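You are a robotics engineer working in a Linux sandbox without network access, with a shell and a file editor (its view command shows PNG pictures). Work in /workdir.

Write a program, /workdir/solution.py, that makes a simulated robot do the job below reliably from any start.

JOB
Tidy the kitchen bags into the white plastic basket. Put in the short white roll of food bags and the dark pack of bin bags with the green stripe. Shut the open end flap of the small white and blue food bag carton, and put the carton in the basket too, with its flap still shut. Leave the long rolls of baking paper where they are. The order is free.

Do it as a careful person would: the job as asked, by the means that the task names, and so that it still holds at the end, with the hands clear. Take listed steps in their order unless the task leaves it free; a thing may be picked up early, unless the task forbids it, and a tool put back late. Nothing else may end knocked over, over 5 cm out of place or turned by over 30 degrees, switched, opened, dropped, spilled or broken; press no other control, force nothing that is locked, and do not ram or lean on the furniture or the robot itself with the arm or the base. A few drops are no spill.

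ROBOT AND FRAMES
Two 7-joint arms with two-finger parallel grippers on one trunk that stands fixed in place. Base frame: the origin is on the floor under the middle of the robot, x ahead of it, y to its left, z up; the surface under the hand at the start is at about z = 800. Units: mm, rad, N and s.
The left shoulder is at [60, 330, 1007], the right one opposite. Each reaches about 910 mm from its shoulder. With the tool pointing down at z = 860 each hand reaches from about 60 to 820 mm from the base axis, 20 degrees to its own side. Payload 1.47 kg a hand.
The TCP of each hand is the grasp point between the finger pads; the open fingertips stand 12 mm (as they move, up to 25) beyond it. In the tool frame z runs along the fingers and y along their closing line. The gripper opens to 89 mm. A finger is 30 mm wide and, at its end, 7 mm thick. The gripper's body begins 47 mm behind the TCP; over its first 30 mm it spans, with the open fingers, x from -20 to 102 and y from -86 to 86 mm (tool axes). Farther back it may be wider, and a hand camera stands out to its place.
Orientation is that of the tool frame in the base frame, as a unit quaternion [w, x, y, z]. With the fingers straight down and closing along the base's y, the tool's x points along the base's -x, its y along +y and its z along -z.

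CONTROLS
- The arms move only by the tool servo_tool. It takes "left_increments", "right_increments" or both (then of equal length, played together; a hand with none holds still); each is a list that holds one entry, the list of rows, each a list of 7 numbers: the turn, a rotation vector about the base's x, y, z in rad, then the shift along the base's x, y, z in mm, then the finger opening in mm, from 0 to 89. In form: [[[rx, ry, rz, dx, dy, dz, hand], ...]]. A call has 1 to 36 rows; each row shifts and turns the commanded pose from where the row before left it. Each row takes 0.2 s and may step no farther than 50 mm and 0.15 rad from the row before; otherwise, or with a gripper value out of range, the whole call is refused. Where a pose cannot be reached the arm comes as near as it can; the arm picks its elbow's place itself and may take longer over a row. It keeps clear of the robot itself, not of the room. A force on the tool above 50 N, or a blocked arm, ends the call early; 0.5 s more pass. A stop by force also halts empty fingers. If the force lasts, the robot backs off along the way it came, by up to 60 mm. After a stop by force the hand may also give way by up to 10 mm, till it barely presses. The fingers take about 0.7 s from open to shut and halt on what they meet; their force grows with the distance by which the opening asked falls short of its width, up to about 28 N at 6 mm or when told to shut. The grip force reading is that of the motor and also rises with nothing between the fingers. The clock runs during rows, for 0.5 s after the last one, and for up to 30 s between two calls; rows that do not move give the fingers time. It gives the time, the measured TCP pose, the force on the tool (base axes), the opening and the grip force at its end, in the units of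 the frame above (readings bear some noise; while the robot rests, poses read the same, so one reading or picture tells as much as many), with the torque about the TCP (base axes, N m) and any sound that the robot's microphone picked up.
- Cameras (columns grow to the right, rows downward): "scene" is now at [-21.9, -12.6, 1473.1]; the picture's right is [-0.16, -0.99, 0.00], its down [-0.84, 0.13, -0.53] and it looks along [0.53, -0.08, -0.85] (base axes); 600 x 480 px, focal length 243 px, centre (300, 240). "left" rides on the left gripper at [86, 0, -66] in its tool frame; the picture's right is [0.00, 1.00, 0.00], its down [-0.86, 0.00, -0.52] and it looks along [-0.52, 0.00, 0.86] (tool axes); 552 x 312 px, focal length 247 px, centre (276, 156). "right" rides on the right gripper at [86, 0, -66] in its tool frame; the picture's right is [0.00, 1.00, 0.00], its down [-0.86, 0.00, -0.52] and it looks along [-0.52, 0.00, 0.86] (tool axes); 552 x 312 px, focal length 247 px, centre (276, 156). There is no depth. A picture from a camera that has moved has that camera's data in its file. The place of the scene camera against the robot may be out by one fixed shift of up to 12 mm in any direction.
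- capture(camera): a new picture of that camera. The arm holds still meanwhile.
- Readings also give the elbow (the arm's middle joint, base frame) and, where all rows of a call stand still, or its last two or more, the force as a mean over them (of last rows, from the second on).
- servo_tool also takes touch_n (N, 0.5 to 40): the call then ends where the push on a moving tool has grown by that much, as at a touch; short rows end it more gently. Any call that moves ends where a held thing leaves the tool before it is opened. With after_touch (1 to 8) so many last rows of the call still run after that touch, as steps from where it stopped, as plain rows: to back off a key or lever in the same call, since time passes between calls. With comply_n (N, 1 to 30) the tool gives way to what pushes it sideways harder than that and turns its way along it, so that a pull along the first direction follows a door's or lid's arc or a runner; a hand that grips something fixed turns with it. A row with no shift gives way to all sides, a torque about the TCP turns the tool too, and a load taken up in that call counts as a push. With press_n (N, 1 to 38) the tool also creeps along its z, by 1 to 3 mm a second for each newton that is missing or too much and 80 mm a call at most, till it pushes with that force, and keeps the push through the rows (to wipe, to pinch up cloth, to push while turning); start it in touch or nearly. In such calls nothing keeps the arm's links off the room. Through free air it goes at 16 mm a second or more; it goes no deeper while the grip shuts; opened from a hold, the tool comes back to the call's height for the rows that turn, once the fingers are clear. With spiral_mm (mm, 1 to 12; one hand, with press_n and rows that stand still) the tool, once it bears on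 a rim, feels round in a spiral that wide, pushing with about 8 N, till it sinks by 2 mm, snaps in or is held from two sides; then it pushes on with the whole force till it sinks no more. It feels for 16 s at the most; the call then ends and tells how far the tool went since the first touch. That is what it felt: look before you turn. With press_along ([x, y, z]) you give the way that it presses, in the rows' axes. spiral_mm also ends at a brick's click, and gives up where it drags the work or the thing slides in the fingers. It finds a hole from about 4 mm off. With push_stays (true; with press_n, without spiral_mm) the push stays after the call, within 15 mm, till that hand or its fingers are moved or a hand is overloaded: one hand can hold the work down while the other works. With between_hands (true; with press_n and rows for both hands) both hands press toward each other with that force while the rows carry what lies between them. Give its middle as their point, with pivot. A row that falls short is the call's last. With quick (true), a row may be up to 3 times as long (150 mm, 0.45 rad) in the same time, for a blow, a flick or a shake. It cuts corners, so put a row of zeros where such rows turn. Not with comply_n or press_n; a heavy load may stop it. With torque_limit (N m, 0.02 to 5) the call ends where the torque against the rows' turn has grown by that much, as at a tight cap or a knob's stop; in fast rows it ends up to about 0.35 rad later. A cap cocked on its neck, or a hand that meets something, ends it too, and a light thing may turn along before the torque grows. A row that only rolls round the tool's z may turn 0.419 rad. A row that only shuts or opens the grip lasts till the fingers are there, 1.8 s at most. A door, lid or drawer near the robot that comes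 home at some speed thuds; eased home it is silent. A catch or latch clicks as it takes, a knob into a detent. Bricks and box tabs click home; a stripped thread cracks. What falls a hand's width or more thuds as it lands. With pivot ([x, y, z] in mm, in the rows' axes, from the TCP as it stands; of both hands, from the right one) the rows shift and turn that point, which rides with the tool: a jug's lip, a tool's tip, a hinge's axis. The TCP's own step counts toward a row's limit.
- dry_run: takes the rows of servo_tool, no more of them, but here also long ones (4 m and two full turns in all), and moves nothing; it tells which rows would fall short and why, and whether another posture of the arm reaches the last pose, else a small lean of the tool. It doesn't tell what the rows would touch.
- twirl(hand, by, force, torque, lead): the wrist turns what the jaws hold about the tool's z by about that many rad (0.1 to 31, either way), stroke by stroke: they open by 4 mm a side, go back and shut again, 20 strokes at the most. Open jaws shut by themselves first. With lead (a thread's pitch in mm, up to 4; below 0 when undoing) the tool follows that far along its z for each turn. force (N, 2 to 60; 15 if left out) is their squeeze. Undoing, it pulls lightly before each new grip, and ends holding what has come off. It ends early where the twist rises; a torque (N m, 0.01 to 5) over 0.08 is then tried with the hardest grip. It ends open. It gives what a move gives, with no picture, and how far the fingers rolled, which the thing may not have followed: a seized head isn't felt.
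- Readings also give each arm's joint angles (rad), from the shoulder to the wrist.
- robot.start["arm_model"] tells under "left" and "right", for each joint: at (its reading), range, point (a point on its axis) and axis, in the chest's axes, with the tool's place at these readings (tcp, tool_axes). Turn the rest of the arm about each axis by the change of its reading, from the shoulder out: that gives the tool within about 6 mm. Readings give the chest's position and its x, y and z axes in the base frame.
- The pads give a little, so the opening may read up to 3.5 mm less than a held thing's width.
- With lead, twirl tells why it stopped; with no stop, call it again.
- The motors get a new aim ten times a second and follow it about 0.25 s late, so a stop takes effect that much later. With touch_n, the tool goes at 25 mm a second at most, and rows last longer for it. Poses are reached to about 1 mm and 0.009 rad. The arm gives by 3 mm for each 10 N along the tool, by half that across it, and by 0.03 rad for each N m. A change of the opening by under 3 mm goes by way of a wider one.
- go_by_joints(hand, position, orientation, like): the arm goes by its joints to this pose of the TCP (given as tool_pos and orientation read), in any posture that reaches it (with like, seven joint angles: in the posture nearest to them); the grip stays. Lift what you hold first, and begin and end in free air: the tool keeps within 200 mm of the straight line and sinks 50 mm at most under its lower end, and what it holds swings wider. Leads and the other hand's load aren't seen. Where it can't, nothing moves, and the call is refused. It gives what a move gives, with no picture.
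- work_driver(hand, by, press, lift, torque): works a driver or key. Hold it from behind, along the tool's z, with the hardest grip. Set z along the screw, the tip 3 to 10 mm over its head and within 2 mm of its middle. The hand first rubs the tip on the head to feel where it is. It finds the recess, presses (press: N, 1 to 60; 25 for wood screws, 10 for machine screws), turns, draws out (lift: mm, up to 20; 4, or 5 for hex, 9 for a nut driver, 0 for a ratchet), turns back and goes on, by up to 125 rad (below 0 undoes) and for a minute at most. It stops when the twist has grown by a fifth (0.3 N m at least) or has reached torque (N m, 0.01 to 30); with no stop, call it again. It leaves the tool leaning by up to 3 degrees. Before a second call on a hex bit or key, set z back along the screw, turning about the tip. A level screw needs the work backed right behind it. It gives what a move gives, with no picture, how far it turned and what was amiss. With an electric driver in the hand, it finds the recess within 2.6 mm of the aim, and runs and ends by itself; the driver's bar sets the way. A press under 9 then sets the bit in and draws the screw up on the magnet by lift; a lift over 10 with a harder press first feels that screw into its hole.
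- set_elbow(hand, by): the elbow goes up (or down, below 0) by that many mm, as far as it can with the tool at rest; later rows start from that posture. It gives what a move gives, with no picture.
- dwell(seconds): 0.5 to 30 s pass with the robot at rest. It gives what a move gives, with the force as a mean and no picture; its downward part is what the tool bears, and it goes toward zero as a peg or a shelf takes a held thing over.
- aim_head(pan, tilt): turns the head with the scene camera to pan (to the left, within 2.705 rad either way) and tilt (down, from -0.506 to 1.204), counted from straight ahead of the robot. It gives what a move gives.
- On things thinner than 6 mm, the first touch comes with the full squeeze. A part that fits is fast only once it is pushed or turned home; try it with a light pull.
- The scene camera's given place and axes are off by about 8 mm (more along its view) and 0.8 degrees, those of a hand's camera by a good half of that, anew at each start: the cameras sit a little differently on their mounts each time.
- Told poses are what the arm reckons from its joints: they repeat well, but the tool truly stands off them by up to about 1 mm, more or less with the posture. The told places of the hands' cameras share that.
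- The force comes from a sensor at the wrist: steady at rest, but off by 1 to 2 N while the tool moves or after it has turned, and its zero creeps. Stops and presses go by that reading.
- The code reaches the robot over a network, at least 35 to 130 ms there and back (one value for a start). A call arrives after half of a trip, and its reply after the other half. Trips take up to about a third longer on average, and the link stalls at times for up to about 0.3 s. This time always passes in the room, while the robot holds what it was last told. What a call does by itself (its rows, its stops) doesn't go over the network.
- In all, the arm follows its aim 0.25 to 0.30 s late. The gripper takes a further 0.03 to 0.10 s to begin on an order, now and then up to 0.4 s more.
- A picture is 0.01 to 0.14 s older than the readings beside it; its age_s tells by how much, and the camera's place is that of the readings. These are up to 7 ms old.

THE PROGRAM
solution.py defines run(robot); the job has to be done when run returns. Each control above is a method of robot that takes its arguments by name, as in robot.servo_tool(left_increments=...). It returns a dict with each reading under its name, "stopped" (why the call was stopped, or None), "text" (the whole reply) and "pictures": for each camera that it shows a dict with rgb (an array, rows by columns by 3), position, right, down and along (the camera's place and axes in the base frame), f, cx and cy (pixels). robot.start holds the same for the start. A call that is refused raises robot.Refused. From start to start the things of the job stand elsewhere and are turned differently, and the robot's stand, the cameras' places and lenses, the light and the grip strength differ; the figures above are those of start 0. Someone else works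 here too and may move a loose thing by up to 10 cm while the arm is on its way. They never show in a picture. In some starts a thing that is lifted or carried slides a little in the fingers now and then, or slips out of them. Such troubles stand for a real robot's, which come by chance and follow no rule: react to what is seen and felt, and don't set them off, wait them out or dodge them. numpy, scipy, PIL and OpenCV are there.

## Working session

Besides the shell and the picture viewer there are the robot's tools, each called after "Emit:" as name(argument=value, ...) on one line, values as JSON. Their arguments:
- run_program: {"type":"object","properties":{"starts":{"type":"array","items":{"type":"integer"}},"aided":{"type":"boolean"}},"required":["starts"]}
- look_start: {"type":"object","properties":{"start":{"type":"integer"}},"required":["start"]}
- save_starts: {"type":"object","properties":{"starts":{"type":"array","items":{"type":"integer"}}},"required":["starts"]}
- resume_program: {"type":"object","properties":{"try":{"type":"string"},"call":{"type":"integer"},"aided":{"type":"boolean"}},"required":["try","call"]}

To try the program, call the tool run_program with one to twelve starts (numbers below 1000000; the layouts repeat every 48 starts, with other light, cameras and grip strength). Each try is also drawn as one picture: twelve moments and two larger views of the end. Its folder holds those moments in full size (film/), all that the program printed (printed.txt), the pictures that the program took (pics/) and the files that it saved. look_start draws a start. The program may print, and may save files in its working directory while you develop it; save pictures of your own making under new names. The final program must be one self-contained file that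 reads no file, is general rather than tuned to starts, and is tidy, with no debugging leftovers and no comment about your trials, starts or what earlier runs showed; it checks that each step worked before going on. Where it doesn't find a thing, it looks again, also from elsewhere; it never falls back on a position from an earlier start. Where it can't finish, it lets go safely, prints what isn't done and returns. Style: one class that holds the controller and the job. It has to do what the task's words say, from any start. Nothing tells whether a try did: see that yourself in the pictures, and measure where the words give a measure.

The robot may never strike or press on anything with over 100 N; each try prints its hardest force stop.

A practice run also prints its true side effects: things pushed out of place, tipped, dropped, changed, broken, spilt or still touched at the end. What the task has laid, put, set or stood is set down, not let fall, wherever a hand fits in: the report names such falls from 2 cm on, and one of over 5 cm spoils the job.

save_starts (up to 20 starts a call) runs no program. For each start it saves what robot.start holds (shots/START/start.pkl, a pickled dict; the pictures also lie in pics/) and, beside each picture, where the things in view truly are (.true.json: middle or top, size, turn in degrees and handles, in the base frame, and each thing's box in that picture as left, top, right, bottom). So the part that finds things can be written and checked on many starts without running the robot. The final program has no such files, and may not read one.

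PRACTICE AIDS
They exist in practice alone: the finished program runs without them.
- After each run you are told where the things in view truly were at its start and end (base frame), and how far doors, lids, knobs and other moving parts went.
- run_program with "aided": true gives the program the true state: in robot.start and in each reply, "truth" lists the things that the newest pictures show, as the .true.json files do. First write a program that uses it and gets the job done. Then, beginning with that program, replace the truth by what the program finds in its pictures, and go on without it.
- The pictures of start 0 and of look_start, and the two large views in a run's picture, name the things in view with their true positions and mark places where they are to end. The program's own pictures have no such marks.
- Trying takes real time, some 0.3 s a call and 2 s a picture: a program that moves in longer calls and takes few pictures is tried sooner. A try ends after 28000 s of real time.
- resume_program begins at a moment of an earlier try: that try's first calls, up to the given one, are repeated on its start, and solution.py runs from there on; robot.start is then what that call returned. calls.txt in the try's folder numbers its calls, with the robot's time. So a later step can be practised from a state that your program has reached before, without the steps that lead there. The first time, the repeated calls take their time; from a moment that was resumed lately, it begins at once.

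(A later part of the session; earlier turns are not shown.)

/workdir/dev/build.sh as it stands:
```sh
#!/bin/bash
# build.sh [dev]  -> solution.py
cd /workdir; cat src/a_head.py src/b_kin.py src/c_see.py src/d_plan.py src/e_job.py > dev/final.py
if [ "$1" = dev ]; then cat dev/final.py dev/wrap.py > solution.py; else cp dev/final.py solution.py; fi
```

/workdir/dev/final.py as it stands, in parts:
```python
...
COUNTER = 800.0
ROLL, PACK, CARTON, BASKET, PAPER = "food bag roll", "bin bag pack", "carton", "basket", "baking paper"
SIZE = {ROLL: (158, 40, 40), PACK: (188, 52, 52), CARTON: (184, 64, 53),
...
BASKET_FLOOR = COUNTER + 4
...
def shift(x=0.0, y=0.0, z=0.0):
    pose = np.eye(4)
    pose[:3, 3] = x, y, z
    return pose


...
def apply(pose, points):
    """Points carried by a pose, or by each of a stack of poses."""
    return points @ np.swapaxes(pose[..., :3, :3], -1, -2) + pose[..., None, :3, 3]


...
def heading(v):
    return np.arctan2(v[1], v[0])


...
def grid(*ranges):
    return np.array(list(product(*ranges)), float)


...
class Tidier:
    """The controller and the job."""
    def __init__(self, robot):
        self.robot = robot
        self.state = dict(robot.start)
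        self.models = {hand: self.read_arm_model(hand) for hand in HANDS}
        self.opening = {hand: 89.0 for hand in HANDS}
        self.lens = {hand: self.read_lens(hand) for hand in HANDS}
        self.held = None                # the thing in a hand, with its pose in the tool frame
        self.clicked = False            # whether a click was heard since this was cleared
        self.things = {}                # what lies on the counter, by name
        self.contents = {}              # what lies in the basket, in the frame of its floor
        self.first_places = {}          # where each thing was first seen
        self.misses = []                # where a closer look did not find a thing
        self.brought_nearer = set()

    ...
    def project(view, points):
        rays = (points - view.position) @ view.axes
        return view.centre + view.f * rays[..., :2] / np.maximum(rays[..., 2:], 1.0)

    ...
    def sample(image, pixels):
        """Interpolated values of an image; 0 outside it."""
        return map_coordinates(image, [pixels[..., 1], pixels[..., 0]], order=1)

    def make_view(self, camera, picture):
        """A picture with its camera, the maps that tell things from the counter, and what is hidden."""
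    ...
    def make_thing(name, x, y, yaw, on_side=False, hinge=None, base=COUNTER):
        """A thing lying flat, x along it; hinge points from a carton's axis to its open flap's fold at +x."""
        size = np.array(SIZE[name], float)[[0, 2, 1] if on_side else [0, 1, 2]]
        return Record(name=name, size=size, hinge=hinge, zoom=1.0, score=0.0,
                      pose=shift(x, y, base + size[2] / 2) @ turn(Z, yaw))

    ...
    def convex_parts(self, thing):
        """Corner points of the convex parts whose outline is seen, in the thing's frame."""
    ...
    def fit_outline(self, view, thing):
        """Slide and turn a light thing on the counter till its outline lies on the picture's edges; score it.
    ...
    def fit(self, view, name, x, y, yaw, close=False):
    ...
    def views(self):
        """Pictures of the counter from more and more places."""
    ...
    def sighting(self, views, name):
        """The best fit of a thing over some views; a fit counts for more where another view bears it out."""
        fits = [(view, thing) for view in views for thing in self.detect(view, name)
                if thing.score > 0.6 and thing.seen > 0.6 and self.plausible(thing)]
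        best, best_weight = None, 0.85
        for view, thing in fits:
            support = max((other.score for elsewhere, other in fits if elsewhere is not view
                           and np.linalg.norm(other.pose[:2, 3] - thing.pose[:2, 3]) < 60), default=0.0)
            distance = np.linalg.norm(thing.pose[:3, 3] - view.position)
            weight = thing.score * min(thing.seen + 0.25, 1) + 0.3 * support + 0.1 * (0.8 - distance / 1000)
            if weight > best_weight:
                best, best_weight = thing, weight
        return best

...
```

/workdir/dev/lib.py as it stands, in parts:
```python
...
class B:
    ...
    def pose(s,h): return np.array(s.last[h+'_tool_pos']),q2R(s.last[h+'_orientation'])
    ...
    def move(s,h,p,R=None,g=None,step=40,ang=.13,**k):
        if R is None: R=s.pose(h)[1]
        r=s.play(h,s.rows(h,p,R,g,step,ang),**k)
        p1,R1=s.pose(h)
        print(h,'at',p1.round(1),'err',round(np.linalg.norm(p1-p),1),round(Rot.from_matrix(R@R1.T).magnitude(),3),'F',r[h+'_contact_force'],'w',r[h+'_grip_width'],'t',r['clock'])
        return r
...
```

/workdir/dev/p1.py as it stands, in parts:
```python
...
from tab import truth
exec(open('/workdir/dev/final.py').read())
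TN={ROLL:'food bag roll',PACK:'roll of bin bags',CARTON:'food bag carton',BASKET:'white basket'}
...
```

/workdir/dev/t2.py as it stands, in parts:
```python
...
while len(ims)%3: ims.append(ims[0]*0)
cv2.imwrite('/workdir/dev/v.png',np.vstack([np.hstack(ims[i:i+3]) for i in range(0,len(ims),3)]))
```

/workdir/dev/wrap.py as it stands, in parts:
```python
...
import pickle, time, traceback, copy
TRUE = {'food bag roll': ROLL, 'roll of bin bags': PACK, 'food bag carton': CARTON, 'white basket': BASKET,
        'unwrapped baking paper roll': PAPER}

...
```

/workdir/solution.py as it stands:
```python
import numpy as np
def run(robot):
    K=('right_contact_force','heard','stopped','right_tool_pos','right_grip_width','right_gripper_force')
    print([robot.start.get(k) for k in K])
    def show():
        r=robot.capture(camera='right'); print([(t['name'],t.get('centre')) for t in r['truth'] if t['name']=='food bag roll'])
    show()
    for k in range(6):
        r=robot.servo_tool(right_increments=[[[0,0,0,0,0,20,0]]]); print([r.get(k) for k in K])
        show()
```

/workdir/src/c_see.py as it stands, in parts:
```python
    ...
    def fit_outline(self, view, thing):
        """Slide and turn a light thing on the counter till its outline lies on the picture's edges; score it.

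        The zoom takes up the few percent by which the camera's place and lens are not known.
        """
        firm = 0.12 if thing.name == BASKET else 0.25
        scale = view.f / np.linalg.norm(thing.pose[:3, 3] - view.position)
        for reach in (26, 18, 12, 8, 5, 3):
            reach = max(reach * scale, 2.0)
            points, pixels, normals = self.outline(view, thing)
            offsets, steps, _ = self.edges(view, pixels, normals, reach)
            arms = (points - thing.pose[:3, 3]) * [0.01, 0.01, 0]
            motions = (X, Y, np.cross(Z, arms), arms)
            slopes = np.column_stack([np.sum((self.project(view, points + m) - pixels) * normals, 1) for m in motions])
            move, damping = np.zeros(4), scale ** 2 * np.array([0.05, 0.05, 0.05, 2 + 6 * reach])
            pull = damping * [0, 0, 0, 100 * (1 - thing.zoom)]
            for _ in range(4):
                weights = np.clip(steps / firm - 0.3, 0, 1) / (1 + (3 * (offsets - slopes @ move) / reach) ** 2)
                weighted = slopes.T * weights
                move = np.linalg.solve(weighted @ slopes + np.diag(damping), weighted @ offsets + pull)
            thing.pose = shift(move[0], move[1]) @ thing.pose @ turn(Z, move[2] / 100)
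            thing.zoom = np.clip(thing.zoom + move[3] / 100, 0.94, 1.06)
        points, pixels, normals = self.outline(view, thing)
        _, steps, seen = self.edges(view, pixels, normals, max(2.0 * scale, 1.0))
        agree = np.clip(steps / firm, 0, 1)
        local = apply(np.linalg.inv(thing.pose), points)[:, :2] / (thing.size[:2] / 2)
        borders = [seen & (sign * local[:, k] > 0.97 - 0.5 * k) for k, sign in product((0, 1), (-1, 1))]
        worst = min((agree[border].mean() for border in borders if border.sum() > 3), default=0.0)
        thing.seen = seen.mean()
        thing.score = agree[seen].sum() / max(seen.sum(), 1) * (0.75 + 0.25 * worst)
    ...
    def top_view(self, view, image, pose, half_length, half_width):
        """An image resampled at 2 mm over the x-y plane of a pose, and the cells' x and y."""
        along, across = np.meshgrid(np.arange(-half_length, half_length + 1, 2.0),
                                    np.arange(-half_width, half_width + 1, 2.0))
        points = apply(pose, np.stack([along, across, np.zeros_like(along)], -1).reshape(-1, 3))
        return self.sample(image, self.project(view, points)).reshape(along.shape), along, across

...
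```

```bash
cd /workdir; cat > dev/rp.py <<'EOF'
# replay helpers for views.pkl
import sys,pickle,time,types,glob,os
exec(open('/workdir/dev/final.py').read())
import __main__
TN={ROLL:'food bag roll',PACK:'roll of bin bags',CARTON:'food bag carton',BASKET:'white basket',PAPER:'unwrapped baking paper roll'}
_c={}
def load(run):
    p=glob.glob(f'/workdir/runs/{run}*/views.pkl')[0] if not os.path.exists(run) else run
    if p not in _c: _c[p]=pickle.load(open(p,'rb'))
    return _c[p]
def at(run,n):
    d=load(run); r=[v for v in d['views'] if v['n']==n][0]
    t=Tidier(types.SimpleNamespace(start=d['start'])); t.state.update(r['state']); t.held=r['held']; t.things=dict(r['things']); t.contents=dict(r['contents'])
    return t,t.make_view(r['camera'],r['picture']),r
def tru(r,name):
    for q in r['truth'] or []:
        if q['name']==TN[name]: return np.array(q.get('centre') or q.get('top')),np.radians(q['yaw'])
def draw(t,view,th,im,col=(0,255,255)):
    for part in t.convex_parts(th):
        h=cv2.convexHull((t.project(view,apply(th.pose,part*[th.zoom,th.zoom,1]))*16).clip(-3e4,3e4).astype(np.int32)); cv2.polylines(im,[h],True,col,1,cv2.LINE_AA,4)
    u=t.project(view,th.pose[:3,3]); cv2.putText(im,'%.2f'%th.score,(int(u[0]),int(u[1])),0,.4,col,1)
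def pic(r,view=None,label=''):
    im=np.ascontiguousarray(r['picture']['rgb'][:,:,::-1]).copy()
    if view is not None: im[view.clear==0]=im[view.clear==0]//2+np.array([0,0,60],np.uint8)
    cv2.putText(im,f"{label} {r['n']}{r['camera'][0]}",(3,14),0,.5,(0,255,0),1); return im
def sheet(ims,cols=3,scale=1.0,out='/workdir/dev/v.png'):
    H=max(i.shape[0] for i in ims); W=max(i.shape[1] for i in ims)
    ims=[cv2.copyMakeBorder(i,0,H-i.shape[0],0,W-i.shape[1],0) for i in ims]
    while len(ims)%cols: ims.append(ims[0]*0)
    im=np.vstack([np.hstack(ims[i:i+cols]) for i in range(0,len(ims),cols)])
    cv2.imwrite(out,cv2.resize(im,None,fx=scale,fy=scale,interpolation=cv2.INTER_AREA))
def fmt(t): return f"{t.name[:6]} ({t.pose[0,3]:.0f},{t.pose[1,3]:.0f}) yaw {np.degrees(heading(t.pose[:,0])):.0f} sc {t.score:.2f} seen {t.seen:.2f} z {t.zoom:.3f} h {None if t.hinge is None else t.hinge.astype(int).tolist()} {'side' if t.size[1]<t.size[2] else ''}"
EOF
cat > dev/x.py <<'EOF'
from rp import *
t,v,r=at('011',90); c,y=tru(r,CARTON); im=pic(r,v)
for kind in [(False,Z),(False,None)]:
    th=t.make_thing(CARTON,c[0],c[1],y,*kind); t.fit_outline(v,th); print(fmt(th))
    top = grid(np.linspace(-0.47, 0.47, 30), np.linspace(-0.4, 0.4, 9), (0.5,)) * th.size
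    px=t.project(v,apply(th.pose,top)); print(np.percentile(t.sample(v.blue,px),(5,50,93)),np.percentile(t.sample(v.light,px),(5,15,50)))
th=t.fit(v,CARTON,c[0],c[1],y,True); print(fmt(th)); draw(t,v,th,im)
t,v2,r2=at('011',3)
sheet([im,cv2.cvtColor((v.light*255).astype(np.uint8),8),pic(r2,v2)],3,.85)
EOF
cd dev; python x.py
```

```text
Traceback (most recent call last):
  File "/workdir/dev/x.py", line 2, in <module>
    t,v,r=at('011',90); c,y=tru(r,CARTON); im=pic(r,v)
          ~~^^^^^^^^^^
  File "/workdir/dev/rp.py", line 12, in at
    d=load(run); r=[v for v in d['views'] if v['n']==n][0]
                   ~~~~~~~~~~~~~~~~~~~~~~~~~~~~~~~~~~~~^^^
IndexError: list index out of range
```

View /workdir/dev/v.png

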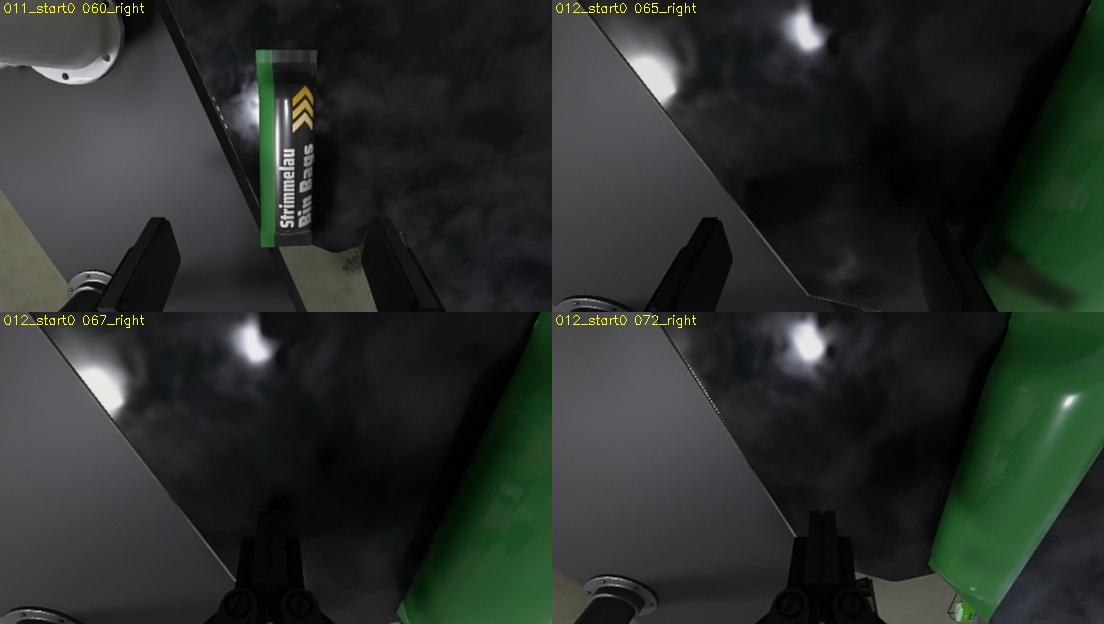

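```bash
cd /workdir/dev; sed -i "s/at('011',90)/at('011',92)/" x.py; python x.py
```

```text
carton (816,223) yaw 161 sc 0.59 seen 1.00 z 1.003 h [0, 0, 1] 
[0.05149477 0.06262245 0.1906544 ] [0.81884362 0.85098073 0.90167573]
carton (816,223) yaw 161 sc 0.46 seen 1.00 z 1.002 h None 
[0.05178325 0.06259556 0.19286853] [0.81766189 0.84447145 0.90105483]
carton (816,223) yaw 162 sc 0.48 seen 1.00 z 1.002 h [0, 0, 1] 
```

View /workdir/dev/v.png

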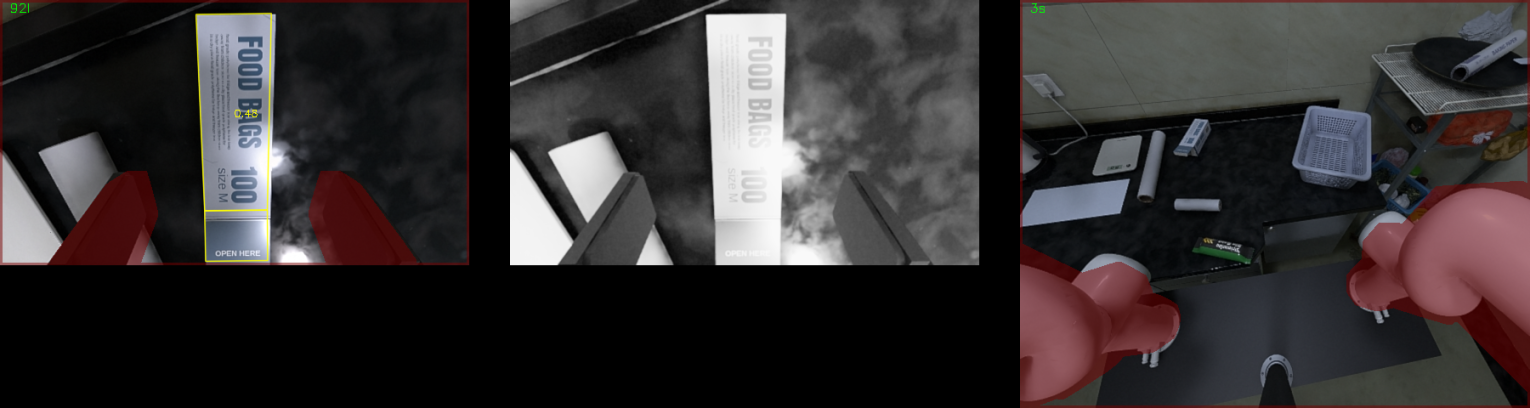

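```bash
cd /workdir; python - <<'EOF'
s=open('src/c_see.py').read()
s=s.replace("""        scale = view.f / np.linalg.norm(thing.pose[:3, 3] - view.position)
        for reach in (26, 18, 12, 8, 5, 3):""","""        distance = np.linalg.norm(thing.pose[:3, 3] - view.position)
        scale, doubt = view.f / distance, 1.5 + 700 / distance
        for reach in (26, 18, 12, 8, 5, 3):""")
s=s.replace("""            move, damping = np.zeros(4), scale ** 2 * np.array([0.05, 0.05, 0.05, 2 + 6 * reach])""",
"""            move, damping = np.zeros(4), np.append(np.full(3, 0.05 * scale ** 2), (reach / doubt) ** 2)""")
s=s.replace("thing.zoom = np.clip(thing.zoom + move[3] / 100, 0.94, 1.06)","thing.zoom = np.clip(thing.zoom + move[3] / 100, 1 - 0.02 * doubt, 1 + 0.02 * doubt)")
open('src/c_see.py','w').write(s)
EOF
dev/build.sh dev; cd dev; cat > x.py <<'EOF'
from rp import *
t,v,r=at('011',92); c,y=tru(r,CARTON)
th=t.fit(v,CARTON,c[0],c[1],y,True); print(fmt(th))
ims=[];F=[]
for n in (7,24,43,70,87):
    t,v,r=at('011',n); b=t.things[BASKET]; b=t.fit(v,BASKET,*b.pose[:2,3],heading(b.pose[:,0])); print(fmt(b))
    P=b.pose@shift(z=BASKET_FLOOR+22-b.pose[2,3])
    f=np.stack([cv2.blur(t.top_view(v,m,P,170,116)[0],(7,7)) for m in (v.light,v.blue,v.colour)],-1); F.append(f)
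    d=f-F[0]
    ims.append(np.vstack([cv2.cvtColor(cv2.resize(np.clip(x*255,0,255).astype(np.uint8),None,fx=1.5,fy=1.5),8) for x in (f[...,0],f[...,1]*4,.5+d[...,0]*2,.5+d[...,1]*6)]))
sheet(ims,5)
EOF
python x.py
```

```text
carton (810,223) yaw 161 sc 0.81 seen 0.87 z 1.065 h [0, 0, 1] 
basket (595,-349) yaw 157 sc 1.00 seen 0.87 z 0.997 h None 
basket (595,-349) yaw 157 sc 1.00 seen 0.87 z 0.998 h None 
basket (595,-349) yaw 157 sc 1.00 seen 0.89 z 0.998 h None 
basket (595,-349) yaw 157 sc 1.00 seen 0.87 z 0.997 h None 
basket (595,-349) yaw 157 sc 1.00 seen 0.88 z 0.998 h None 
```

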